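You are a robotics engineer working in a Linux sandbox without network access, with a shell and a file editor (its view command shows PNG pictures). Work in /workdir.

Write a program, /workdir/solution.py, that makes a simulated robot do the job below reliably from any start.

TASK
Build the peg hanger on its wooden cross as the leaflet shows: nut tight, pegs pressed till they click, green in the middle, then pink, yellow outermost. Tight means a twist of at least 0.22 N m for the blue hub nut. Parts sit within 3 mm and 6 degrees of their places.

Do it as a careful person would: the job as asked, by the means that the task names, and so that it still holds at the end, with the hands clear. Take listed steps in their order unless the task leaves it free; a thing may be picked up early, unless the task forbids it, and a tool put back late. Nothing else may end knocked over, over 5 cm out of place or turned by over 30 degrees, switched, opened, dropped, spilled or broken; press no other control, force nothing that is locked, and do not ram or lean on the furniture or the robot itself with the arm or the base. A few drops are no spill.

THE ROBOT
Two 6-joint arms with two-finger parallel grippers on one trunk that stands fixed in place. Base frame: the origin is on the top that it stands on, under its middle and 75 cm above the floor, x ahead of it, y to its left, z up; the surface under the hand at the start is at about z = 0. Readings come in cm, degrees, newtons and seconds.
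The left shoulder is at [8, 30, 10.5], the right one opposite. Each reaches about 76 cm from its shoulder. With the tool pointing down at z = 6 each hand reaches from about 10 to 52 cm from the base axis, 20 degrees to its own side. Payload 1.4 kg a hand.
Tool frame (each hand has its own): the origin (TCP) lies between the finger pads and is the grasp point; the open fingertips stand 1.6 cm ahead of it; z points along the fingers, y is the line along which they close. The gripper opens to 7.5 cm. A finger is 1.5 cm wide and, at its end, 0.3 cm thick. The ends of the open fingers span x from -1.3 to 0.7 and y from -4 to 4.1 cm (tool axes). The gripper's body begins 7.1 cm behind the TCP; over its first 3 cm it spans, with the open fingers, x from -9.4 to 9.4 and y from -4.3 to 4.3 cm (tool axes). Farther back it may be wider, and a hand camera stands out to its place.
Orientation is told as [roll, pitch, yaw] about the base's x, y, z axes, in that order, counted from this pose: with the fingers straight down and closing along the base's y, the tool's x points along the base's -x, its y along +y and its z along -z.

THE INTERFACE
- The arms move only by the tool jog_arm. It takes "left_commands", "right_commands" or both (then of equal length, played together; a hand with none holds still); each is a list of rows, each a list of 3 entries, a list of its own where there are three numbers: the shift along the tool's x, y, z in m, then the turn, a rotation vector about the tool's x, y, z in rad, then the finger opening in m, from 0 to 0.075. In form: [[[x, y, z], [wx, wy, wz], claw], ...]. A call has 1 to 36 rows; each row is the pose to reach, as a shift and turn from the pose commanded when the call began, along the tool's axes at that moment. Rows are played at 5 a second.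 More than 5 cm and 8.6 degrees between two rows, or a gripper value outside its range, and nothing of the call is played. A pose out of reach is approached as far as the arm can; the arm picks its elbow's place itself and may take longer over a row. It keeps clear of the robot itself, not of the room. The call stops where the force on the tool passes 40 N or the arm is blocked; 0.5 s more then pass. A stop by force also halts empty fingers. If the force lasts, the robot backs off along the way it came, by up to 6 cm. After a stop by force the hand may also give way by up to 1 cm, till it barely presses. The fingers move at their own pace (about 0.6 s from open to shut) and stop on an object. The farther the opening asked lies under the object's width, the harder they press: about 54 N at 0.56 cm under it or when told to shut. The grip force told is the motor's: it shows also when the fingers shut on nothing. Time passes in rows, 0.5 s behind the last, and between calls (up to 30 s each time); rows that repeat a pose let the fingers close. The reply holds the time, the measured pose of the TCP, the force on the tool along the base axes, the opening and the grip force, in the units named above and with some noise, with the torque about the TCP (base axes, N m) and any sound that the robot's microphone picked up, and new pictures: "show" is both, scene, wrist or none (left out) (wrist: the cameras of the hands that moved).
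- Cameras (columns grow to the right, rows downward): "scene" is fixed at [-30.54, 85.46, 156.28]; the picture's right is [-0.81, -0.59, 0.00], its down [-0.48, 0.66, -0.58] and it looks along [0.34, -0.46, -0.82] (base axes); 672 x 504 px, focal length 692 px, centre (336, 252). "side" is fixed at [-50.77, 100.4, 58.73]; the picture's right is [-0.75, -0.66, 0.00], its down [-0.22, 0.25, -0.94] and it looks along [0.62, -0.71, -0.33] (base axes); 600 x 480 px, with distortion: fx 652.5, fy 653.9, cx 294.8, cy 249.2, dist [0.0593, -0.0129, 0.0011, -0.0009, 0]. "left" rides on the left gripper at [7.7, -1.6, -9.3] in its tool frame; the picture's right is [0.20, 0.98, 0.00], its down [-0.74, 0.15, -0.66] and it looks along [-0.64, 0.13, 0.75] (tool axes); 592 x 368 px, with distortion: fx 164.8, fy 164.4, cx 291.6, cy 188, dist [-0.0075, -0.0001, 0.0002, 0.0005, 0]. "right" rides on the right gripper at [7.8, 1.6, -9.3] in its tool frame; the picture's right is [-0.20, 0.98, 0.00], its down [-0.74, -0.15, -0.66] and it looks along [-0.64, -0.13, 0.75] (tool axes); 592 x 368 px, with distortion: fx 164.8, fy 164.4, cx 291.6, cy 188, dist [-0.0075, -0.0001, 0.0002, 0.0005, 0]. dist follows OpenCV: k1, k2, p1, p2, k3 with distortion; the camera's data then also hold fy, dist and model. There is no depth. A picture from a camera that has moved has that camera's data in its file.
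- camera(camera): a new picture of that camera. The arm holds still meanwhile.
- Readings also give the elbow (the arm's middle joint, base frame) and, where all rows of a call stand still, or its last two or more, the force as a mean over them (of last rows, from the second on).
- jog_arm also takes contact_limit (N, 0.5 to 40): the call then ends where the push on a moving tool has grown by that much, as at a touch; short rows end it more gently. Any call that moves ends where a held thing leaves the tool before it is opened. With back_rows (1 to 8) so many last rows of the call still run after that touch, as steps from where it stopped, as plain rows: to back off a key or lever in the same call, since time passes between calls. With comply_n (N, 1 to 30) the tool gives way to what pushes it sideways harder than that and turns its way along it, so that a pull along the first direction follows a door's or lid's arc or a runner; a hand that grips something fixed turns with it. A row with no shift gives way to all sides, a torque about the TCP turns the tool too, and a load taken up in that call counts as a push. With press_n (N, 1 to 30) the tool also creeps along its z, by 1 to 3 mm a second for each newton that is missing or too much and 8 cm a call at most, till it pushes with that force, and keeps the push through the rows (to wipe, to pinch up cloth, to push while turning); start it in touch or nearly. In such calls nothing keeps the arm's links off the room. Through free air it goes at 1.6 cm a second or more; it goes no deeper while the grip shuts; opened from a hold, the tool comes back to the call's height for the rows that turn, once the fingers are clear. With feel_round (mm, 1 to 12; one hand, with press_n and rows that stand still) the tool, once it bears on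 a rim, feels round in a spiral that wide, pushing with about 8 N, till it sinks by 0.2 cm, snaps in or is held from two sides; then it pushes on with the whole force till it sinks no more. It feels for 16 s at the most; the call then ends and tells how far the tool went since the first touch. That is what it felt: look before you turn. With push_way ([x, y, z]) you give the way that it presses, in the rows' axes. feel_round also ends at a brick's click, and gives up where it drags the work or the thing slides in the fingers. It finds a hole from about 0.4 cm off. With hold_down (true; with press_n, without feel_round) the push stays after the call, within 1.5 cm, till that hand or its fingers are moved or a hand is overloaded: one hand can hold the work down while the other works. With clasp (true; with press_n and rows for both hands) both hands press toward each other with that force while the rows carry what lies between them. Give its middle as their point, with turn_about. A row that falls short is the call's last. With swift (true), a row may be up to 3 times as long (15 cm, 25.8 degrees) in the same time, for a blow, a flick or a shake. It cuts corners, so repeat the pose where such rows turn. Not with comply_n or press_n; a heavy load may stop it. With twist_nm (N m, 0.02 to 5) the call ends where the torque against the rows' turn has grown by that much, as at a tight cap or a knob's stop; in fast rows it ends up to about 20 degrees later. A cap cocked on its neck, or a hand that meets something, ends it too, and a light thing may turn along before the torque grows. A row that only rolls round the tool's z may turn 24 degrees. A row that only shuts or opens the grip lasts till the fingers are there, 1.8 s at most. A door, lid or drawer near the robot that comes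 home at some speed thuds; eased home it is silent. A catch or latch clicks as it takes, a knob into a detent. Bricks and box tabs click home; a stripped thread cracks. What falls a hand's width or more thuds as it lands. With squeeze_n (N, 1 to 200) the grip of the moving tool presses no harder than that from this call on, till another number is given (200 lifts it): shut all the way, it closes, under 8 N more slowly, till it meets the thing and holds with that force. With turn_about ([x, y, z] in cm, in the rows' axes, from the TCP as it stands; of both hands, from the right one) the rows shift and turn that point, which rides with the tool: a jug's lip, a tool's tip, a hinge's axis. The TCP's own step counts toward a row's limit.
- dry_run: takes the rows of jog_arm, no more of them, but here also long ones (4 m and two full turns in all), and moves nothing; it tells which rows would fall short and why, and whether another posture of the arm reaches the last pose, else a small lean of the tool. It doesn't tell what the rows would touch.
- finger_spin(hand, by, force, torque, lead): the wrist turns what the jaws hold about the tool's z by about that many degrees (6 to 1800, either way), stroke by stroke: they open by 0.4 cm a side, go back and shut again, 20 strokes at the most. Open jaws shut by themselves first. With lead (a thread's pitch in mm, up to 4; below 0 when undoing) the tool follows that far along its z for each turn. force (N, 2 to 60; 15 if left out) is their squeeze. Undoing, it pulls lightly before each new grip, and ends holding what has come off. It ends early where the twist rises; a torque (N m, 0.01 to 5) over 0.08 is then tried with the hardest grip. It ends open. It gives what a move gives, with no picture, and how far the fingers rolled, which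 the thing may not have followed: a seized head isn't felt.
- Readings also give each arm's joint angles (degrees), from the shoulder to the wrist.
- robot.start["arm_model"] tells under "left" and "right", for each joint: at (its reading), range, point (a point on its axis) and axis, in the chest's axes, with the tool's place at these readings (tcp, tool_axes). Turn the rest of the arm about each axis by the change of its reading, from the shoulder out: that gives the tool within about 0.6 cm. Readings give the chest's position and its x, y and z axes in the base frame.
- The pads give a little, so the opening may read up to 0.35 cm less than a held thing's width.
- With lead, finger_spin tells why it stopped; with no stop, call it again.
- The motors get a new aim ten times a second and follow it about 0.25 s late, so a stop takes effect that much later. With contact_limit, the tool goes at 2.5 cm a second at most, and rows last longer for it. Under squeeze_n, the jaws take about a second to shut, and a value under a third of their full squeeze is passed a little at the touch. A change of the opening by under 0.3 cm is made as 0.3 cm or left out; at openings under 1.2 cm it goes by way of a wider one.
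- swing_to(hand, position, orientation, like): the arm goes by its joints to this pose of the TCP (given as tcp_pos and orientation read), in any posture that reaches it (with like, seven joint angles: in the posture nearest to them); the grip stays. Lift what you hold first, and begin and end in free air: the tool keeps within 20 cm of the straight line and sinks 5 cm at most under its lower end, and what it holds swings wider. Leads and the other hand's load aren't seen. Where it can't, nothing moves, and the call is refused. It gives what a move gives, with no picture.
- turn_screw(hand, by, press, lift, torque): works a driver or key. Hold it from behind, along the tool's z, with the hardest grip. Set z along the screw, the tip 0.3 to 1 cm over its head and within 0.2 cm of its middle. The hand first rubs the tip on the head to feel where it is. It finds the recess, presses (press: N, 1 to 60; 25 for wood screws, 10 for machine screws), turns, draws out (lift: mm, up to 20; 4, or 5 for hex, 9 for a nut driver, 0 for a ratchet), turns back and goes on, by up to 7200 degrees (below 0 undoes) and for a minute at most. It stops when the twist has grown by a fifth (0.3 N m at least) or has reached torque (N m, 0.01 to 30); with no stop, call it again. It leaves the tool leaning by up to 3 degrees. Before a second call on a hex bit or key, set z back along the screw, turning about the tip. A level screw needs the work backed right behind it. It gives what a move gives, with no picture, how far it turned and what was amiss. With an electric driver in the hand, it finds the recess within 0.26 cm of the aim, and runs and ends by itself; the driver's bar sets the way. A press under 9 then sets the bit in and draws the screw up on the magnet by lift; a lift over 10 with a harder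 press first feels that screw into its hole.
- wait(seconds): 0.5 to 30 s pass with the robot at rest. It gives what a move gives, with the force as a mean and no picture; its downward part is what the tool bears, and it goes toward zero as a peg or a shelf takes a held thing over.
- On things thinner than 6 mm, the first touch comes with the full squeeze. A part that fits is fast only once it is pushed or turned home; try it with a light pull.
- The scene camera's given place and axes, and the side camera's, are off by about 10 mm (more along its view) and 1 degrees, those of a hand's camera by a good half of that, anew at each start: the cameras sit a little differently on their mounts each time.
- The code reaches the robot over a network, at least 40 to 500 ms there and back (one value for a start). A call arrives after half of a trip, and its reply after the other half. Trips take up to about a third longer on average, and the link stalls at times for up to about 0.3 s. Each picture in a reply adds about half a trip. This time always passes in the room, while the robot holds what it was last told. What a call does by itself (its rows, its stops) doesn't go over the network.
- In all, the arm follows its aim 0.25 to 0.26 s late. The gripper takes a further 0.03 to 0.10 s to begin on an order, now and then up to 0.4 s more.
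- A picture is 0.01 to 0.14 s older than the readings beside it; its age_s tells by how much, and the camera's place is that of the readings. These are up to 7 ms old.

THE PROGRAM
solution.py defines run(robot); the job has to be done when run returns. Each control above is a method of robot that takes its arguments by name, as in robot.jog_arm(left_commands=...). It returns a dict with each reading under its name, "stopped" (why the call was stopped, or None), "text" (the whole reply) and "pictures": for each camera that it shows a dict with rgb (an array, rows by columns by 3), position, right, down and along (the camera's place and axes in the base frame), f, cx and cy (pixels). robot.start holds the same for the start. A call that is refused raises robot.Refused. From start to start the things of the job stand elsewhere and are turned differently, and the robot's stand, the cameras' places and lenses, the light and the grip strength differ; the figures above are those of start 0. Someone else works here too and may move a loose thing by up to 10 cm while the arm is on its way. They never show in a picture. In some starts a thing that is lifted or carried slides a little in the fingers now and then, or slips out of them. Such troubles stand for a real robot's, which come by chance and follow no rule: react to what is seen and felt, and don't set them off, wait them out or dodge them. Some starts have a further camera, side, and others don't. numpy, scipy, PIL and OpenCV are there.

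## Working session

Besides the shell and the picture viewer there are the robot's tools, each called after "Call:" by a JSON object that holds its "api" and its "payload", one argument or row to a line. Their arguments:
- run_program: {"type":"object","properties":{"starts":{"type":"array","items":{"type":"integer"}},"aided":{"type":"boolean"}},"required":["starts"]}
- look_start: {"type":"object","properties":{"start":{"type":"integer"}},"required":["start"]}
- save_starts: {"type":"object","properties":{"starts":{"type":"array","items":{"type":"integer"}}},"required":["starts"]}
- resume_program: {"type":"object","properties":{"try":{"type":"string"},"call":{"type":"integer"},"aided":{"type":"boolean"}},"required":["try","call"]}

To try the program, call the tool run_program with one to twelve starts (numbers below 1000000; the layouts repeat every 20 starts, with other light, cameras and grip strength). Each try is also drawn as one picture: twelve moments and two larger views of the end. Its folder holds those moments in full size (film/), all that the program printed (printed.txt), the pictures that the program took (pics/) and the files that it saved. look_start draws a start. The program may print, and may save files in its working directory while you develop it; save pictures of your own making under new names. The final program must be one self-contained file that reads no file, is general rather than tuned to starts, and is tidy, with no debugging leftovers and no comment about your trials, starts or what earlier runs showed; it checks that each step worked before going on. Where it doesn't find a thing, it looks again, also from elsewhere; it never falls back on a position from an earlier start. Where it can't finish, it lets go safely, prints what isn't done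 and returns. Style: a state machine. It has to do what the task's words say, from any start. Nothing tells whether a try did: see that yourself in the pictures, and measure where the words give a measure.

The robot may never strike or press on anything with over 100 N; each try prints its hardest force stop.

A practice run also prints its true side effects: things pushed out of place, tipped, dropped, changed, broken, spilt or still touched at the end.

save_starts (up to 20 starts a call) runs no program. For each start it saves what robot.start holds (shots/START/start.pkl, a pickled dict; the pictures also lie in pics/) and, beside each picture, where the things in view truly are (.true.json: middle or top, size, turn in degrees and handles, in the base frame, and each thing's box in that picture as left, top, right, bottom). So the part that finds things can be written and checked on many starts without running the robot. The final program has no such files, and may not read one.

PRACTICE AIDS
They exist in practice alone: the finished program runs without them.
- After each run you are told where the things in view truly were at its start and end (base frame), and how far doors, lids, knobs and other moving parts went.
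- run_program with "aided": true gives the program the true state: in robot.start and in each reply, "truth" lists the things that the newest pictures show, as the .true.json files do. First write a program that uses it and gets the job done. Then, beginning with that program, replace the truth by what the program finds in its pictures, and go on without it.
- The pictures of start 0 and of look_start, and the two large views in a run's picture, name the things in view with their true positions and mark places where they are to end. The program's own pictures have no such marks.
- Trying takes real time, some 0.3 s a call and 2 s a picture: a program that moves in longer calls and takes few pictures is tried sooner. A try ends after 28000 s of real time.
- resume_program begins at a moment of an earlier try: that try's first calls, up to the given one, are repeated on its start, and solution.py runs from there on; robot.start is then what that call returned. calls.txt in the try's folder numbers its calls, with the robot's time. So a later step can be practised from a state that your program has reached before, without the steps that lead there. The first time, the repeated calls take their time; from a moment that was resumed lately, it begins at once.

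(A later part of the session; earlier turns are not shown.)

```bash
cd /workdir; wc -l src/*.py; cat src/60_build.py
```

```text
    15 src/00_head.py
   193 src/10_geom.py
    76 src/15_models.py
   145 src/20_kin.py
   157 src/25_kinds.py
   215 src/30_vision.py
   195 src/35_find.py
   405 src/40_hand.py
   164 src/45_cell.py
   153 src/50_plan.py
   485 src/60_build.py
  2203 total
# ---------------------------------------------------------------------------
# The state machine
# ---------------------------------------------------------------------------
State = enum.Enum('State', 'LOCATE SURVEY CHOOSE FETCH CARRY ALIGN PRESS SET_DOWN '
                           'SCREW TIGHTEN STRAIGHTEN RECOVER FINISH')

MAX_SETBACKS, MAX_STEPS = 30, 500
TWIST = 0.55  # N m, as read: the 0.22 that the nut needs, the joints' friction and a margin
NUT_HOME = HUB_TOP + BAR_TOP
HUB_PLAY = 3.8  # degrees by which an arm swings either way till the hub meets the cross
# How far a part that has been measured may have moved by itself, loose or on the hanger.
LOOSE = spread(0.2, 2)
PLAY = {HUB_KIND: spread((0.08, 0.08, 0.01), 0.03), NUT_KIND: spread((0.08, 0.08, 0.1), 0.03),
        ARM_KIND: spread((0.08, 0.08, 0.03), (0.3, 0.2, 1.5)),
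        **{kind: spread(0.15, 2) for kind in PEG_KINDS.values()}}
# Spots on the table, and once more those where the kit is laid out.
TABLE_SPOTS = np.array([(x, y, 1.5) for x in range(-18, 19, 6) for y in range(-42, 48, 5)]
                       + [(x, y, 1.5) for x in range(-15, 16, 5) for y in range(15, 46, 5)]
                       + [(x, y, 4.5) for x in range(-8, 9, 4) for y in range(-32, -17, 3)])
# Offsets along and across a seat at which a part that didn't go on is tried again.
PECKS = [(0, 0), (0, 0), (0, 0.17), (0, -0.17), (0.17, 0), (-0.17, 0)]


class Builder:
    def __init__(self, robot):
        self.cell = Cell(robot)
        self.nut = next(seat for seat in self.cell.seats if seat.kind is NUT_KIND)
        self.located, self.searches, self.plan, self.surveyed, self.setbacks = False, 0, None, None, 0
        self.turned, self.twist, self.askew, self.mishaps = 0, 0, [], 0

    def run(self):
        state = State.LOCATE
        for _ in range(MAX_STEPS):
            if state is State.FINISH or self.setbacks > MAX_SETBACKS:
                break
            try:
                state = getattr(self, state.name.lower())()
            except Trouble as trouble:
                print(f'{state.name}: {trouble}')
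                self.setbacks += 1
                state = State.RECOVER
        self.finish()

    # --- finding things ----------------------------------------------------
    def locate(self):
        """Find the board, and calibrate both arms and their cameras on it."""
        cell = self.cell
        if self.searches:
            rows = {f'{hand.side}_commands': [[[0] * 3, [0] * 3, OPEN / 100]] for hand in cell.hands}
            cell.call('jog_arm', show='both', **rows)
        guesses = board_guesses([Picture(cell.readings['pictures'][name]) for name in ('left', 'right', 'scene')])
        board, cell.leaflet = guesses[self.searches // 2 % len(guesses)], LEAFLET_ZONE
        self.searches += 1
        for hand in cell.hands:
            hand.calibration, hand.bias = Calibration(inverse(board) @ hand.shoulder, hand.joints()), np.eye(4)
        for hand in cell.hands:
            hand.find_mount()
        for hand, side in zip(cell.hands, (1, -1)):
            hand.opening = PEG_THICKNESS
            for roll in (0, 40, -40):
                hand.view(np.array([0, 9.0 * side, 8]), 8, roll, room=4)
                if hand.find_mount() and hand.look(lost=True).located:
                    break
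            else:
                raise Trouble(f'the {hand.side} hand does not see the board')
            hand.opening = OPEN
            if side > 0:
                hand.view(np.array([-4.0, 22, 2]), 16)
                hand.look()
        self.located, self.searches = True, 1
        return State.SURVEY

    def survey(self):
        """Look the table over: measure the known parts anew and seek those that are missing."""
        cell, pictures, taken = self.cell, [], []
        kinds = dict.fromkeys(seat.kind for seat in cell.seats)
        for _ in range(4):
            if any(cell.missing(kind) for kind in kinds):
                pictures = pictures[-8:] + cell.look_around(TABLE_SPOTS, 5 if taken else 8, taken)
            else:
                spots = [apply(part.place, part.kind.core[::4]) for part in cell.parts[1:] if part not in cell.loose()]
                pictures += cell.look_around(np.vstack(spots or [TABLE_SPOTS]), 4, taken)
            if len(pictures) < 2:
                self.located = False
                raise Trouble('the board is not seen where it was')
            if cell.leaflet is LEAFLET_ZONE:
                cell.find_leaflet(pictures)
            for part in cell.lying():
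                self.confirm(part, pictures)
            for kind in kinds:
                if cell.missing(kind):
                    for place in find_parts(kind, cell.missing(kind), pictures, cell.bodies()):
                        cell.add(Part(kind, place))
            if not any(cell.missing(kind) for kind in kinds):
                break
        self.surveyed = self.progress()
        return State.CHOOSE

    def confirm(self, part, pictures):
        """Measure a known part; forget it if it is gone, and free its seat if it is off that."""
        cell = self.cell
        seat = next((seat for seat in cell.seats if seat.part is part), None)
        fit = cell.measure(part, pictures, LOOSE if part in cell.loose() else PLAY[part.kind], (12, 6, 3, 2))
        free_arm = seat is not None and seat.kind is ARM_KIND and self.nut.part is None
        if part is cell.hub or fit.count < 30 or any(child.parent is seat and child.part for child in cell.seats):
            return
        if seat is None or free_arm:
            gone = fit.support < (0.45 if len(pictures) > 2 else 0.3) or free_arm and not sits(part.place, seat)
        else:
            gone = fit.support < 0.25 and seat.kind is not ARM_KIND
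        if gone:
            cell.forget(part)

    def progress(self):
        return sum(seat.part is not None for seat in self.cell.seats), self.twist >= TWIST

    def choose(self):
        """Go on with the leaflet's next step; all is looked over before the nut, after it and at the end."""
        cell = self.cell
        if self.nut.part is None:
            self.turned, self.twist = 0, 0
        elif self.twist < TWIST:
            return State.SCREW
        seat = next((seat for seat in cell.seats if seat.part is None), None)
        if (seat is None or seat.kind in (NUT_KIND, PEG_KINDS[GREEN])) and self.surveyed != self.progress():
            return State.SURVEY
        if self.askew:
            return State.STRAIGHTEN
        if seat is None:
            return State.FINISH
        if not cell.loose(seat.kind):
            self.setbacks += 8
            raise Trouble(f'no {seat.kind.name} is to be seen')
        self.plan = next_plan(cell, seat)
        return State.FETCH

    # --- moving a part -----------------------------------------------------
    def hover(self):
        """Take the open hand to above the plan's part; returns its picture from there."""
        plan, hand, take = self.plan, self.plan.hand, self.plan.take()
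        hand.opening = plan.opening
        if hand.apart(hand.joints_at(take[None]), hand.opening)[0] < 5:
            self.cell.other(hand).rest()
        hand.travel(hand.in_the_open(take, headroom(plan.part, take) + 2), [hand])
        return hand.look()

    def take_hold(self):
        """Come down over the plan's part, measure it between the fingers and shut them."""
        plan, hand, part = self.plan, self.plan.hand, self.plan.part
        take = plan.take()
        hand.glide(hand.raised(take, headroom(part, take) + 1), 1.2)
        if np.hypot(*hand.settle(hand.raised(take, headroom(part, take) + 0.8), 0.3)[:2]) > 0.5:
            raise Trouble(f'the fingers do not get over the {part.kind.name}')
        hand.glide(take, 0.6, [hand])
        if self.cell.measure(part, [hand.look()], spread(0.12, 1.2)).absent:
            raise Trouble(f'the {part.kind.name} is not between the fingers')
        if np.linalg.norm(hand.settle(plan.take(), 0.17)) > 0.5:
            raise Trouble(f'the fingers do not get down to the {part.kind.name}')
        slide = to_twist(inverse(hand.tool()) @ plan.take())
        hand.fingers(SHUT)
        if not hand.holds(plan.width):
            raise Trouble(f'the fingers did not shut squarely on the {part.kind.name}')
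        hand.part, hand.grip = part, from_twist(slide * (1, 0, 1, 0, 1, 0)) @ inverse(plan.grasp)

    def fetch(self):
        """Make sure of the part's place and of its neighbours, take it and lift it."""
        cell, plan = self.cell, self.plan
        hand, part = plan.hand, plan.part
        picture, known = self.hover(), part.place
        fit = best_likeness(part.kind, [picture], cell.bodies(part), known, trusted=True)
        if fit.support < 0.55 or fit.hits < 25:
            cell.forget(part)
            raise Trouble(f'the {part.kind.name} is no longer where it was')
        part.place = nearest_alike(part.kind, fit.place, known)
        if max(np.divide(gap(part.place, known), (0.6, 8))) > 1:
            self.setbacks += 0.5
            return State.CHOOSE
        for other in cell.loose():
            if other is not part and gap(other.place, known)[0] < 14:
                self.confirm(other, [picture])
                if other not in cell.parts:
                    raise Trouble(f'a {other.kind.name} nearby has moved')
        self.take_hold()
        self.mishaps = 0
        hand.glide(hand.raised(plan.take(), 1.6), 0.6)
        hand.glide(hand.raised(plan.take(), 3.5))
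        return State.CARRY if plan.seat else State.SET_DOWN

    def bring(self):
        """Take the held part to above where it is to go, and the other hand to where it sees that."""
        plan = self.plan
        hand, put = plan.hand, plan.end @ inverse(plan.hand.grip)
        hand.travel(hand.raised(put, plan.part.kind.entry + 3))
        afresh = plan.seat is not None and plan.seat.failures > 0 and plan.seat.failures % 2 == 0
        low = hand.raised(put, 1.5)
        self.cell.watch(hand, [put, low], plan.part.kind, low @ hand.grip, afresh)

    def carry(self):
        """Bring the part over its seat, and see whether it can be set on as it sits in the fingers."""
        cell, plan = self.cell, self.plan
        hand = plan.hand
        self.bring()
        self.sight()
        self.plan = direct(cell, [hand], plan.part, plan.seat) or detour(cell, [hand], plan.part, plan.seat)
        if self.plan is None:
            self.plan = plan
            raise Trouble(f'the {plan.part.kind.name} can be neither set on nor laid down')
        self.plan.width = plan.width
        return State.ALIGN if self.plan.seat else State.SET_DOWN

    def sight(self):
        """Measure the held part and what it goes on; returns the part's pose in its seat's frame."""
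        cell, plan = self.cell, self.plan
        if not plan.hand.holds(plan.width):
            raise Trouble(f'the {plan.part.kind.name} has slipped')
        pictures, parent = cell.look(), plan.seat.parent.part
        if not cell.gauge(plan.hand, pictures):
            raise Trouble(f'the {plan.part.kind.name} is not seen in the fingers')
        cell.measure(parent, pictures, PLAY[parent.kind])
        plan.end = nearest_alike(plan.part.kind, plan.seat.place(), plan.end)
        return inverse(plan.end) @ plan.hand.held()

    def above(self, height):
        """The tool's pose that holds the part this high over its seat."""
        plan = self.plan
        peck = PECKS[plan.seat.failures % len(PECKS)]
        return plan.end @ pose((*peck, height)) @ inverse(plan.hand.grip)

    def align(self):
        """Come down to just above the pin, bolt or stud, till the part is seen to be in line with it."""
        cell, plan = self.cell, self.plan
        hand, low = plan.hand, plan.seat.kind.entry + 0.5
        if gap(hand.tool(), self.above(low))[1] > 30:
            self.bring()
        for height in (low + 1.2, low + 0.6):
            hand.glide(hand.raised(self.above(0), height), 0.8)
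        for _ in range(4):
            hand.glide(self.above(low), 0.4, cell.hands)
            self.sight()
            shift, turn = hand.held()[:2, 3] - (self.above(0) @ hand.grip)[:2, 3], gap(hand.tool(), self.above(0))[1]
            if np.linalg.norm(shift) < 0.12 and turn < 1.5:
                return State.PRESS
            if turn > 4:
                return State.CARRY
        return State.PRESS

    def press(self):
        """Lower the part onto its seat; press it home if it has gone on, else lift it for another try."""
        cell, plan = self.cell, self.plan
        hand, seat, kind, clicks = plan.hand, plan.seat, plan.seat.kind, cell.clicks
        snaps = kind in PEG_KINDS.values()

        def clicked():
            if snaps and cell.clicks > clicks:
                seat.part = plan.part
            return seat.part is not None

        hand.glide(self.above(-0.2), 0.3)
        hand.push(hand.held()[:3, 3], [min(kind.force, 9)])
        if not clicked():
            x, y, z = self.sight()[:3, 3]
            if snaps and (z < 0.5 or np.hypot(x, y) < 0.1):
                hand.push(hand.held()[:3, 3], [15, 20, 25, 30], clicked)
            elif not snaps and sits(hand.held(), seat):
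                seat.part = plan.part
        if not clicked():
            seat.failures += 1
            self.setbacks += 0.3
            hand.glide(hand.raised(self.above(0), kind.entry + 1.5), 0.6)
            return State.CARRY
        if seat.parent.kind is ARM_KIND:
            self.centre_hanger()
        self.let_go(hand, seat.place() if kind is NUT_KIND else plan.end)
        cell.arms_apart = ARMS_APART
        self.confirm(plan.part, cell.look())
        return State.CHOOSE if seat.part else State.SURVEY

    def centre_hanger(self):
        """The hub has play in the cross: by the held peg, turn the hanger till this arm lies along its fin."""
        plan, hand, arm = self.plan, self.plan.hand, self.plan.seat.parent
        along = heading(arm.local[:3, 0])
        back = pose(turn=rot(EZ, along - heading(plan.end[:3, 3])))
        plan.end, arm.part.place = back @ plan.end, back @ arm.part.place
        tool = pose(turn=rot(EZ, along - heading(hand.held()[:3, 3]))) @ hand.tool()
        hand.glide(tool, 0.4)
        hand.settle(tool, 0.12)

    def let_go(self, hand, place):
        """Open the fingers a little, leaving the part at `place`, and rise clear of it along the pads."""
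        part, tool = hand.part, hand.tool()
        part.place = place
        hand.fingers(min(hand.reading('width') + 1.1, OPEN))
        hand.part, across = None, tool[:3, 1]
        tool = shifted(tool, -1.5 * across * (1, 1, 0) * across[2] / max(1 - across[2] ** 2, 0.2))
        hand.glide(hand.raised(tool, 1.5), 0.8)
        hand.glide(hand.raised(tool, max(headroom(part, tool) + 1.5, 3)), show=self.cell.hands)

    def set_down(self):
        """Lay the held part on the mat; one that is let go leaning is sought again."""
        cell, plan = self.cell, self.plan
        hand, part = plan.hand, plan.part
        self.bring()
        for height in (1.2, -0.1):
            if not hand.holds(plan.width):
                raise Trouble(f'the {part.kind.name} has slipped')
            cell.gauge(hand, cell.look())
            hand.glide(hand.raised(plan.end @ inverse(hand.grip), height), 0.4, cell.hands if height > 0 else ())
        self.let_go(hand, plan.end)
        self.setbacks += 0.3
        if plan.end[2, 2] > 0.99 and cell.measure(part, cell.look(), LOOSE).good:
            return State.CHOOSE
        cell.forget(part)
        return State.SURVEY

    # --- the nut -----------------------------------------------------------
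    def stroke(self):
        """The hand and the tool poses of the longest clockwise stroke about the hub's bolt."""
        axis = pose((*self.cell.hub.place[:2, 3], self.nut.part.place[2, 3]))
        yaws, strokes = axis @ np.array([pose(turn=rot(EZ, -yaw)) for yaw in range(0, 720, 7)]), []
        for hand, tilt in itertools.product(self.cell.hands, (0, -8, -15, -22)):
            tools = yaws @ pinch((0, 0, 1.45), 0, tilt, SHALLOW)
            joints = hand.joints_at(tools)
            runs, _ = ndimage.label((leeway(joints) > 3) & (np.abs(np.diff(joints[:, 5], prepend=0)) < 20))
            run = runs == np.bincount(runs, runs > 0).argmax()
            length = run.sum() * runs.any()
            strokes.append((length + tilt / 6 + 8 * (hand is self.plan.hand), hand, tools[run]))
        return max(strokes, key=lambda stroke: stroke[0])[1:]

    def grip_nut(self, hand, tools, squeeze):
        """Take the nut by its body, in the first of the poses of a stroke."""
        cell, nut = self.cell, self.nut.part
        hand.opening = NUT_WIDTH + 1.3
        turn = ((heading(tools[0][:3, 1]) - heading(hand.tool()[:3, 1])) + 20) % 360 - 20
        back = np.array([turned(shifted(tools[0], 0.5 * EZ), nut.place[:3, 3], EZ, -a)
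                         for a in np.linspace(turn, 0, 2 + int(turn / 18))])
        if max(np.divide(gap(hand.tool(), back[0]), (1.2, 4))) < 1 and leeway(hand.joints_at(back)).min() > 0:
            hand.play(hand.joints_at(np.concatenate([back[1:], back[-1:]])), swift=True)
        else:
            hand.travel(hand.raised(tools[0], 3.5))
            cell.watch(hand, [*tools[::4], tools[-1], tools[0]], NUT_KIND, nut.place)
        hand.glide(tools[0], 0.8, cell.hands)
        pictures, height = cell.look(), nut.place[2, 3]
        cell.measure(cell.hub, pictures, PLAY[HUB_KIND])
        if cell.measure(nut, pictures, PLAY[NUT_KIND]).absent:
            raise Trouble('the nut is not seen on the bolt')
        tools = shifted(tools, (0, 0, nut.place[2, 3] - height))
        if gap(hand.tool(), tools[0])[0] > 0.25:
            hand.glide(tools[0])
        hand.fingers(SHUT, squeeze)
        if not hand.holds(NUT_WIDTH):
            raise Trouble('the fingers did not shut squarely on the nut')
        return tools

    def screw(self):
        """One stroke of the nut with a light grip, which ends where the twist rises."""
        nut = self.nut.part
        hand, tools = self.stroke()
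        tools = self.grip_nut(hand, tools, 14)
        lead = PITCH * 7 / 360 * np.arange(len(tools))
        engaged = nut.place[2, 3] < BOLT_TOP - NUT_KIND.entry - 0.15
        down = lead if engaged else lead + np.minimum(np.arange(len(tools)) / 6, 0.7)
        met = hand.play(hand.joints_at(np.array([shifted(t, -d * EZ) for t, d in zip(tools, down)])[1:]), twist_nm=0.12)
        turn = ((heading(tools[0][:3, 1]) - heading(hand.tool()[:3, 1])) + 20) % 360 - 20
        if not engaged:
            hand.glide(turned(shifted(tools[0], -PITCH * turn / 360 * EZ), nut.place[:3, 3], EZ, -turn))
        hand.fingers(NUT_WIDTH + 1.3)
        self.turned += turn
        nut.place = shifted(nut.place, -PITCH * turn / 360 * EZ)
        if nut.place[2, 3] < NUT_HOME + 0.2 and (met or self.turned > 2400):
            return State.TIGHTEN
        if met or self.turned > 3600:
            self.setbacks += 1
        return State.SCREW

    def tighten(self):
        """Turn the nut on in small steps with a hard grip till the twist is there."""
        nut = self.nut.part
        hand, tools = self.stroke()
        tools = self.grip_nut(hand, tools[len(tools) // 4:], 200)

        twists = [0, 0]
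        for _ in range(min(len(tools) * 2, 40)):
            twists.append(hand.turn(nut.place[:3, 3], -1.5 if twists[-1] > TWIST else -2 if twists[-1] > 0.15 else -3.5))
            if min(twists[-3:]) >= TWIST or min(twists[-2:]) >= TWIST + 0.2:
                self.twist, self.askew = twists[-1], [seat for seat in self.cell.seats if seat.kind is ARM_KIND]
                break
        twist = twists[-1]
        for _ in range(12):
            if twist > 0.06:
                twist = hand.turn(nut.place[:3, 3], 1.5)
        tool = hand.tool()
        hand.fingers(NUT_WIDTH + 1.3)
        if not self.twist:
            self.setbacks += 1
            return State.TIGHTEN
        hand.glide(hand.raised(tool, 3.5))
        return State.CHOOSE

    def straighten(self):
        """Square an arm that the nut has clamped askew: swing it as far as the hub goes each way, and back."""
        cell, seat = self.cell, self.askew.pop(0)
        self.plan = outer_pinch(cell, seat)
        hand = self.plan.hand
        cell.measure(seat.part, [self.hover()], PLAY[ARM_KIND], (12, 6, 3, 2))
        self.take_hold()
        straight = pose((*seat.local[:2, 3], seat.part.place[2, 3]), seat.local[:3, :3]) @ inverse(hand.grip)
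        for bearing in (HUB_PLAY, -HUB_PLAY, 0):
            tool = turned(straight, (0, 0, 0), EZ, bearing)
            hand.glide(tool, 0.4, [hand])
            hand.look()
            hand.settle(tool, 0.07)
            hand.shot=None; hand.picture(); print('    swing %.1f'%bearing,_G['log'].n,tw(inverse(tool)@hand.tool()),hand.reading('contact_force'),hand.reading('torque')[2],[(x['name'][-3:],np.round(x['centre'][:2]-_G['log'].hub[:2],1),round((x['yaw']+45)%90-45)) for x in _G['log'].fresh if 'hub' in x['name'] or 'hanger arm' in x['name']])
        self.let_go(hand, hand.held())
        return State.CHOOSE if self.askew else State.SURVEY

    # --- setbacks and the end ----------------------------------------------
    def recover(self):
        """Get clear of the work; lay down a part that is still held, else look the table over."""
        cell, plan = self.cell, self.plan
        for hand in cell.hands:
            hand.ease()
        if not self.located:
            return State.LOCATE
        for hand in cell.hands:
            if cell.arms_apart > ARMS_APART and not hand.part and not hand.grips():
                with contextlib.suppress(NoWay):
                    hand.go(hand.home)
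        for hand in cell.hands:
            if hand.part and any(seat.part is hand.part for seat in cell.seats):
                self.let_go(hand, plan.end)
            elif hand.part and hand.reading('width') > 0.5:
                return self.recover_with_part(hand)
            elif hand.part:
                cell.forget(hand.part)
            elif plan and plan.hand is hand:
                hand.shunned.append(plan.take())
        for hand in cell.hands:
            if hand.grips():
                hand.fingers(min(hand.reading('width') + 1.1, OPEN))
            if hand.clearance(hand.joints()[None], cell.obstacles(), hand.reading('width'))[0] < 1.5:
                hand.glide(hand.raised(hand.tool(), 4), 0.8)
        return State.SURVEY

    def recover_with_part(self, hand):
        """Try once more; then lay the part on the mat, where it was taken, at last on what is below."""
        cell, part = self.cell, hand.part
        self.mishaps += 1
        if self.mishaps > 5:
            with contextlib.suppress(Trouble):
                hand.glide(shifted(hand.tool(), (MAT_TOP - hand.held()[2, 3]) * EZ), 0.5, contact_limit=10)
            self.let_go(hand, hand.held())
            cell.forget(part)
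            return State.SURVEY
        if hand.clearance(hand.joints()[None], cell.obstacles(), hand.reading('width'))[0] < 1.5:
            hand.glide(hand.raised(hand.tool(), 2.5), 0.8)
        if self.mishaps == 1 and self.plan.seat:
            return State.CARRY
        hand.shunned.append(self.plan.end @ inverse(hand.grip))
        grasp = inverse(hand.grip)
        back = Plan(0, hand, part, None, grasp, grasp, hand.reading('width'), OPEN, part.place)
        seat = next(seat for seat in cell.seats if seat.part is None)
        self.plan = self.mishaps < 4 and detour(cell, [hand], part, seat) or back
        return State.SET_DOWN

    def finish(self):
        """Put down what is held, draw both hands back and tell what is not done."""
        cell = self.cell
        for _ in range(7 * self.located):
            try:
                if self.recover() is State.SET_DOWN:
                    self.set_down()
                for hand in cell.hands:
                    hand.rest()
                break
            except Trouble as trouble:
                print(f'FINISH: {trouble}')
        undone = [f'a {seat.kind.name} is not on' for seat in cell.seats if seat.part is None]
        undone += [f'a {seat.kind.name} is off its place' for seat in cell.seats
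                   if seat.part is not None and seat is not self.nut and not sits(seat.part.place, seat)]
        undone += ['the nut is not tight'] if self.twist < TWIST else []
        print('Not done: ' + '; '.join(undone) if undone else 'The hanger is built.')


def run(robot):
    Builder(robot).run()
```

```bash
cd /workdir; cat src/00_head.py src/25_kinds.py src/50_plan.py
```

```text
"""Builds the peg hanger on its wooden cross.

Both hand cameras locate themselves by the board in every picture; the parts are found by
their colours and measured by their outlines. One hand works while the other one watches.
"""
import contextlib
import enum
import functools
import itertools
from dataclasses import dataclass

import cv2
import numpy as np
from scipy import ndimage, optimize
from scipy.spatial.transform import Rotation
# ---------------------------------------------------------------------------
# Kinds of parts: how they look, how they can be held, and where they belong
# ---------------------------------------------------------------------------
DEEP, SHALLOW, TIPS = (-0.4, 0, 0.4), (-0.05, 0, 1.15), (0.1, 0, 1.45)


def pinch(point, yaw, tilt, pad):
    """Tool pose, tilted about its closing axis, that has its own point `pad` at `point`."""
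    return pose(point, rot(EZ, yaw) @ rot(EY, tilt) @ TOOL_DOWN) @ pose(-np.array(pad, float))


@dataclass(eq=False)
class Kind:
    """What the program knows of one kind of part. Everything is given in the part's frame."""
    name: str
    colour: int
    shape: Shape
    hull: list          # blocks that cover it
    balls: list = ()    # the same as balls, for when it is carried
    core: list = ()     # points that show its colour from every side
    axis: tuple = (0, 0, 1)  # its long axis
    rests: list = ()    # turns in which it tends to lie, the upright one first
    likes: list = ()    # moves after which it covers much the same pixels
    topples: list = ()  # (cost, turn) in which it may be let go to come upright, or onto its side
    pinches: list = ()  # (cost, point, turn of the closing axis from y, pad, width, good for seating)
    skews: list = (0,)  # turns about its long axis by which the fingers may come askew
    yaws: list = (0,)   # turns about its z after which it is the same
    entry: float = STUD  # how far above its seat it meets the pin, bolt or stud
    force: float = 0    # with which it is pressed home (N)

    def middle(self):
        return np.mean(self.core, 0)

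    def ups(self):
        """The directions that may point up when it lies at rest."""
        return np.array([rot(EZ, yaw) @ rest[2] for rest in self.rests for yaw in self.yaws])

    def restfulness(self, place):
        """1 for a pose that lies flat on one of its rests, less for one that leans."""
        return (self.ups @ place[2, :3]).max()

    def grasps(self):
        """Costs, tool poses (shut, still open), widths and fitness for seating of the grasps that the fingers fit."""
        found, hull = [], Obstacles(self.hull)
        for cost, point, axis, pad, width, proper in self.pinches:
            tools = np.array([pose(point, axis) @ pinch((0, 0, 0), yaw, tilt, pad)
                              for yaw in (0, 180) for tilt in range(-180, 180, 4)])
            balls = gripper_balls(width + 0.2)
            centres = apply(tools, balls[:, :3])
            tools = tools[(hull.distance(centres) > balls[:, 3] + 0.08).all(1)]
            found += [(cost + abs(skew) / 3, tool, turned(tool, point, self.axis, skew), width, proper)
                      for yaw in self.yaws if yaw < 180 for skew in self.skews
                      for tool in pose(turn=rot(EZ, yaw)) @ tools]
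        return [np.array(column) for column in zip(*found)]


HUB_KIND = Kind('hub', BLUE, HUB, [drum(0.7, HUB_TOP, BOLT_TOP)])
ARM_KIND = Kind(
    'white arm', WHITE, ARM,
    hull=[drum(0.8, 0, BAR_TOP), block(0, 10.35, -0.6, 0.6, 0, BAR_TOP)]
    + [drum(0.3, BAR_TOP, BAR_TOP + STUD, x) for x in ARM_STUDS.values()],
    balls=[(x, 0, 0.8, 0.9) for x in np.linspace(0, 9.7, 9)],
    core=[(x, 0, 0.55) for x in np.linspace(0.6, 10, 14)] + [(-0.55, 0, 0.55), (0, 0.5, 0.55), (0, -0.5, 0.55)],
    axis=(1, 0, 0), rests=[rot(EX, roll) for roll in (0, 90, -90, 140, -140)],
    likes=[turned(turned(pose(), (0, 0, 0.55), EX, roll), (4.75, 0, 0), EZ, yaw)
           for yaw in (0, 180) for roll in (0, 90, -90, 180)],
    topples=[(cost, rot(EX, side * roll)) for side in (1, -1)
             for cost, roll in ((0, 0), (2, 20), (3, 30), (4, 36), (30, 110), (30, 124))],
    pinches=[(abs(x - 3.4) / 2 + extra, (x, 0, 0.6), np.eye(3), pad, BAR_WIDTH, True)
             for x in (3.4, 4.6, 6.0, 7.4) for extra, pad in ((0, SHALLOW), (0.8, TIPS))]
    + [(abs(x - 6.4) / 4 + extra, (x, 0, BAR_TOP / 2), rot(EX, 90), pad, BAR_TOP, False)
       for x in (2.4, 6.4, 7.2) for extra, pad in ((1, SHALLOW), (1.8, TIPS))],
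    skews=(0, 10, -10), force=8)
NUT_KIND = Kind(
    'blue nut', BLUE, NUT,
    hull=[drum(2.9, 0, 0.35), drum(1.7, 0.35, NUT_TOP), drum(0.3, NUT_TOP, NUT_TOP + STUD)],
    balls=[(x, y, 0.3, 0.6) for x, y in arc(0, 0, 2.4)] + [(0, 0, 1.5, 1.8)],
    core=[(x, y, z) for r, z, n in ((2.6, 0.17, 14), (1.4, 1.8, 8)) for x, y in arc(0, 0, r, n=n)],
    rests=[rot(EX, tilt) for tilt in (0, 125, 146)],
    likes=[turned(pose(), (0, 0, 0.6), EX, roll) for roll in (0, 180)],
    topples=[(0, np.eye(3))] + [(tilt / 10, rot((x, y, 0), tilt)) for tilt in (25, 40, 55) for x, y in arc(0, 0, 1)],
    pinches=[(0, (0, 0, 1.25), np.eye(3), SHALLOW, NUT_WIDTH, True),
             (0.8, (0, 0, 1.45), np.eye(3), SHALLOW, NUT_WIDTH, True),
             (2, (0, 0, 0.17), np.eye(3), SHALLOW, FLANGE_WIDTH, False)],
    yaws=range(0, 360, 20), entry=0.1, force=3)
PEG_KINDS = {colour: Kind(
    name, colour, PEGS[colour],
    hull=[drum(0.6, 0, 1.3)] + [block(-x, x, -0.65, 0.65, z0, z1) for x, z0, z1 in (
        (1.08, 1.3, 2.3), (0.9, 2.3, 3), (0.77, 3, 5.4), (0.6, 5.4, 6.2))],
    balls=[(0, 0, z, 0.9) for z in np.linspace(0.7, 5.5, 6)],
    core=[(0, 0, z) for z in (0.3, 0.9, 3.3, 3.9, 5.4, 5.9)]
    + [(side * x, 0, z) for side in (1, -1) for x, z in ((0.85, 1.7), (0.55, 2.6), (0.55, 4.7))],
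    rests=[np.eye(3), rot(EX, 90), rot(EY, 95)],
    likes=[turned(pose(turn=rot(EZ, yaw)), (0, 0, 3.1), EY, flip) for yaw in (0, 45, 90, 135) for flip in (0, 180)],
    topples=[(0, np.eye(3))],
    pinches=[(abs(z - 3.8) / 2 + extra, (0, 0, z), np.eye(3), pad, PEG_THICKNESS, True)
             for z in (3.8, 4.5, 5.2, 5.7) for extra, pad in ((0, DEEP), (1.5, SHALLOW), (2.5, TIPS))]
    + [(extra, (0, 0, z), rot(EZ, 90), pad, PEG_HEAD_WIDTH, False)
       for z in (4.2, 4.8) for extra, pad in ((2, SHALLOW), (2.5, TIPS))],
    yaws=(0, 180), force=22) for colour, name in ((GREEN, 'green peg'), (PINK, 'pink peg'), (YELLOW, 'yellow peg'))}


@dataclass(eq=False)
class Part:
    kind: Kind
    place: np.ndarray


@dataclass(eq=False)
class Seat:
    """Where a part belongs, as a pose on the part that sits on the parent seat."""
    kind: Kind
    parent: 'Seat'
    local: np.ndarray
    part: Part = None
    failures: int = 0

    def place(self):
        return self.parent.part.place @ self.local


def leaflet(place, half):
    """The leaflet on its stand, `half` wide to either side of the middle of its lower edge."""
    lower, upper = ([(x, -half, z), (19, -half, z), (19, half, z), (x, half, z)] for x, z in ((0, 0), (17, 29)))
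    hull = [block(0, 15, -half, half, 0, 33.6, LEAFLET_LEAN)]
    return Part(Kind('leaflet', OTHER, Shape([loft(lower, upper, OTHER, False)]), hull), place)


def seats_on(hub):
    """The seats in the leaflet's order: arms, nut, green peg, pink pegs, yellow pegs."""
    arms = [Seat(ARM_KIND, hub, QUARTERS[k] @ pose((PIN_RADIUS, 0, HUB_TOP))) for k in (0, 1, 3, 2)]
    nut = Seat(NUT_KIND, hub, pose((0, 0, BOLT_TOP - NUT_KIND.entry)))
    green = Seat(PEG_KINDS[GREEN], nut, pose((0, 0, NUT_TOP), rot(EZ, 90)))
    return arms + [nut, green] + [Seat(PEG_KINDS[colour], arm, pose((ARM_STUDS[colour], 0, BAR_TOP)))
                                  for colour in (PINK, YELLOW) for arm in arms]


def nearest_alike(kind, place, known):
    """`place` with that one of the part's like yaws which is nearest to a known pose."""
    return min((place @ pose(turn=rot(EZ, yaw)) for yaw in kind.yaws), key=lambda like: gap(like, known)[1])


def sits(place, seat):
    """Whether a part at this pose is down on its seat."""
    off = inverse(seat.place()) @ nearest_alike(seat.kind, place, seat.place())
    shift, turn = gap(off, pose())
    if seat.kind is NUT_KIND:
        shift, turn = np.hypot(*off[:2, 3]) + max(off[2, 3], 0), angle(off[:3, 2], EZ)
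    return shift < 0.3 and turn < 6 and (seat.kind is not ARM_KIND or angle(off[:3, 2], EZ) < 2.5)


def headroom(part, tool):
    """How far the tool has to rise for its finger tips to be above a part."""
    return apply(part.place, part.kind.shape.corners)[:, 2].max() - apply(tool, FINGER_TIPS)[:, 2].min()
# ---------------------------------------------------------------------------
# Choosing grasps
# ---------------------------------------------------------------------------
DETOUR = 14


@dataclass
class Plan:
    """A way to move a part: onto its seat or, without a seat, to a better place on the mat."""
    cost: float
    hand: Hand
    part: Part
    seat: Seat
    grasp: np.ndarray     # the tool's pose in the part's frame while it holds the part
    approach: np.ndarray  # the same before the fingers shut and square the part
    width: float
    opening: float
    end: np.ndarray       # the part's pose when it is let go

    def take(self):
        return self.part.place @ self.approach


@functools.lru_cache(None)
def takings(cell, hand, part, seating, margin):
    """Costs, grasps, approaches, widths and free space of the ways in which a hand can take a lying part."""
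    costs, grasps, approaches, widths, proper = part.kind.grasps
    tools, spares, around = part.place @ approaches, np.zeros(len(costs)), cell.obstacles()
    costs = np.where(proper | (not seating), costs + hand.effort(tools), np.inf)
    for width in np.unique(widths[np.isfinite(costs)]):
        some = np.isfinite(costs) & (widths == width)
        spares[some] = hand.spare(tools[some], around, width + margin)
    return [column[spares > 0] for column in (costs, grasps, approaches, widths, spares)]


def ways(cell, hand, part, seat, ends, end_costs, margin=2.2):
    """Yields the plans by which this hand can bring a part to one of these poses, easiest first."""
    if hand.part is part:
        held = 0, inverse(hand.grip), inverse(hand.grip), hand.reading('width'), np.inf
        costs, grasps, approaches, widths, spares = (np.array([value]) for value in held)
    else:
        costs, grasps, approaches, widths, spares = takings(cell, hand, part, seat is not None, margin)
    pairs = np.argwhere(ends[:, 2, :3] @ grasps[:, :3, 2].T < -0.47)
    end, grasp = np.random.default_rng(0).permutation(pairs)[:20000].T
    costs = costs[grasp] + end_costs[end] + hand.effort(ends[end] @ grasps[grasp], part.kind.force if seat else 0)
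    order, beside = np.argsort(costs)[:np.isfinite(costs).sum()], cell.obstacles(part)
    for some in itertools.islice(batches(order, 30), 200):
        plans = []
        for width in np.unique(widths[grasp[some]]):
            same = some[widths[grasp[some]] == width]
            room = hand.spare(ends[end[same]] @ grasps[grasp[same]], beside, width + 0.8).clip(max=spares[grasp[same]])
            plans += [Plan(costs[k] + 4 * max(0, 1 - spare) ** 2, hand, part, seat, grasps[grasp[k]],
                           approaches[grasp[k]], width, min(width + margin, OPEN), ends[end[k]])
                      for k, spare in zip(same, room) if spare > 0]
        yield from sorted(plans, key=lambda plan: plan.cost)


def cheapest(plans):
    return min(filter(None, plans), key=lambda plan: plan.cost, default=None)


def direct(cell, hands, part, seat, margin=2.2):
    """The easiest plan that brings a part straight to a seat; None if there is none."""
    ends = seat.place() @ np.array([pose(turn=rot(EZ, yaw)) for yaw in part.kind.yaws])
    return cheapest(plan for hand in hands for plan in itertools.islice(
        ways(cell, hand, part, seat, ends, np.zeros(len(ends)), margin), 20))


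def outer_pinch(cell, seat):
    """A plan to take hold of a seated arm far out along its bar, the finger tips well above the fin."""
    takings.cache_clear()
    plans = []
    for hand in cell.hands:
        for cost, grasp, approach, width, spare in zip(*takings(cell, hand, seat.part, True, 2.2)):
            up = (0.45 - apply(grasp, FINGER_TIPS)[:, 2].min()) * EZ
            cost += 4 * max(0, 1 - spare) ** 2 + angle(grasp[:3, 2], -EZ) / 10 - grasp[0, 3]
            plans.append(Plan(cost, hand, seat.part, seat, shifted(grasp, up), shifted(approach, up),
                              width, width + 2.2, seat.part.place))
    if not plans:
        raise Trouble('no hand can take hold of the arm')
    return cheapest(plans)


def resting_places(cell, part):
    """Yields upright poses for a part, on the mat or across the rails, and what it has to keep away from there."""
    centred = pose(-part.kind.middle * (1, 1, 0))
    spots = itertools.product((-10, -7, -3.5, 3.5, 8), range(-30, 31, 3), range(0, 360, 30))
    yield ([pose((x, y, MAT_TOP), rot(EZ, yaw)) @ centred for x, y, yaw in spots],
           cell.obstacles(part, RAIL_BLOCKS))
    if part.kind is ARM_KIND:
        spots = itertools.product((2.2, 3, 4, 4.8), range(19, 32), (0, 12, 168, 180, 192, 348))
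        yield [pose((x, y, RAIL_TOP), rot(EZ, yaw)) @ centred for x, y, yaw in spots], cell.obstacles(part, [])


def lay_downs(cell, hands, part, seat, topples, margin):
    """Plans, easiest first, that let a part go in one of these (cost, turn) leanings.

    Each comes with the pose in which the part would then lie upright.
    """
    kind, middle, plans = part.kind, part.kind.middle, []
    leans = np.array([pose(middle, turn) @ pose(-middle) for _, turn in topples])
    leans[:, 2, 3] = -(leans[:, 2, :3] @ kind.shape.corners.T).min(1)
    _, grasps, _, _, proper = kind.grasps
    server = min(cell.hands, key=lambda hand: hand.effort(seat.place() @ grasps[proper], kind.force).min())
    for places, obstacles in resting_places(cell, part):
        ends = np.array(places)[:, None] @ leans
        points = apply(ends, kind.core[::2])
        room = obstacles.distance(points).min(2)
        free = (room > 2) & (np.abs(points[..., :2]) < (12, 34.5)).all((2, 3))
        out = ends[..., :2, 3] - server.calibration.base()[:2, 3]
        costs = ([cost for cost, _ in topples] + np.abs(np.linalg.norm(out, axis=2) - 32).clip(6) / 4
                 + 10 / room.clip(2) + 3 * (unit(out) * ends[..., :2, 2]).sum(2))
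        for hand in hands:
            plans += [(plan, places[np.abs(ends - plan.end).sum((2, 3)).min(1).argmin()])
                      for plan in itertools.islice(ways(cell, hand, part, None, ends[free], costs[free], margin), 40)]
    return sorted(plans, key=lambda pair: pair[0].cost)


def detour(cell, hands, part, seat, margin=2.2):
    """A plan that lays a part down upright, or more nearly so, best where it can then be taken to its seat."""
    topples = [(cost, turn) for cost, turn in part.kind.topples if turn[2, 2] > 0.5 or part.place[2, 2] < -0.5]
    plans = lay_downs(cell, hands, part, seat, topples, margin)
    for plan, upright in plans[::6]:
        if plan.end[2, 2] > 0.5 and direct(cell, cell.hands, Part(part.kind, upright), seat):
            return plan
    return cheapest(plan for plan, _ in plans)


def relay(cell, hands, part, seat, margin=2.2):
    """A plan that lays a fallen part down anew, its top toward the robot, so that a hand can raise it."""
    turn = rot(EZ, -heading(part.place[:3, 2])) @ part.place[:3, :3]
    return cheapest(plan for plan, _ in lay_downs(cell, hands, part, seat, [(0, turn)], margin))


def next_plan(cell, seat):
    """The plan for a seat that leaves the fittest parts for the other open seats of its kind."""
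    takings.cache_clear()
    parts = cell.loose(seat.kind)
    seats = [seat] + [s for s in cell.seats if s.kind is seat.kind and s.part is None and s is not seat]
    plans = {(s, part): direct(cell, cell.hands, part, s) for s in seats[:len(parts)] for part in parts}

    def total(order):
        costs = [plans[pair].cost if plans[pair] else DETOUR for pair in zip(seats, order)]
        return sum(costs) + costs[0] / 2

    parts = list(dict.fromkeys(order[0] for order in sorted(itertools.permutations(parts), key=total)))
    margins, fallen = (2.2, 1.2, 0.6), [part for part in parts if part.place[2, 2] < 0.5]
    for margin, part, way in [*itertools.product(margins, parts, (direct, detour)),
                              *itertools.product(margins, fallen, [relay])]:
        plan = way(cell, cell.hands, part, seat, margin)
        if plan:
            return plan
    raise Trouble(f'no {seat.kind.name} lies where a hand can take it')
```

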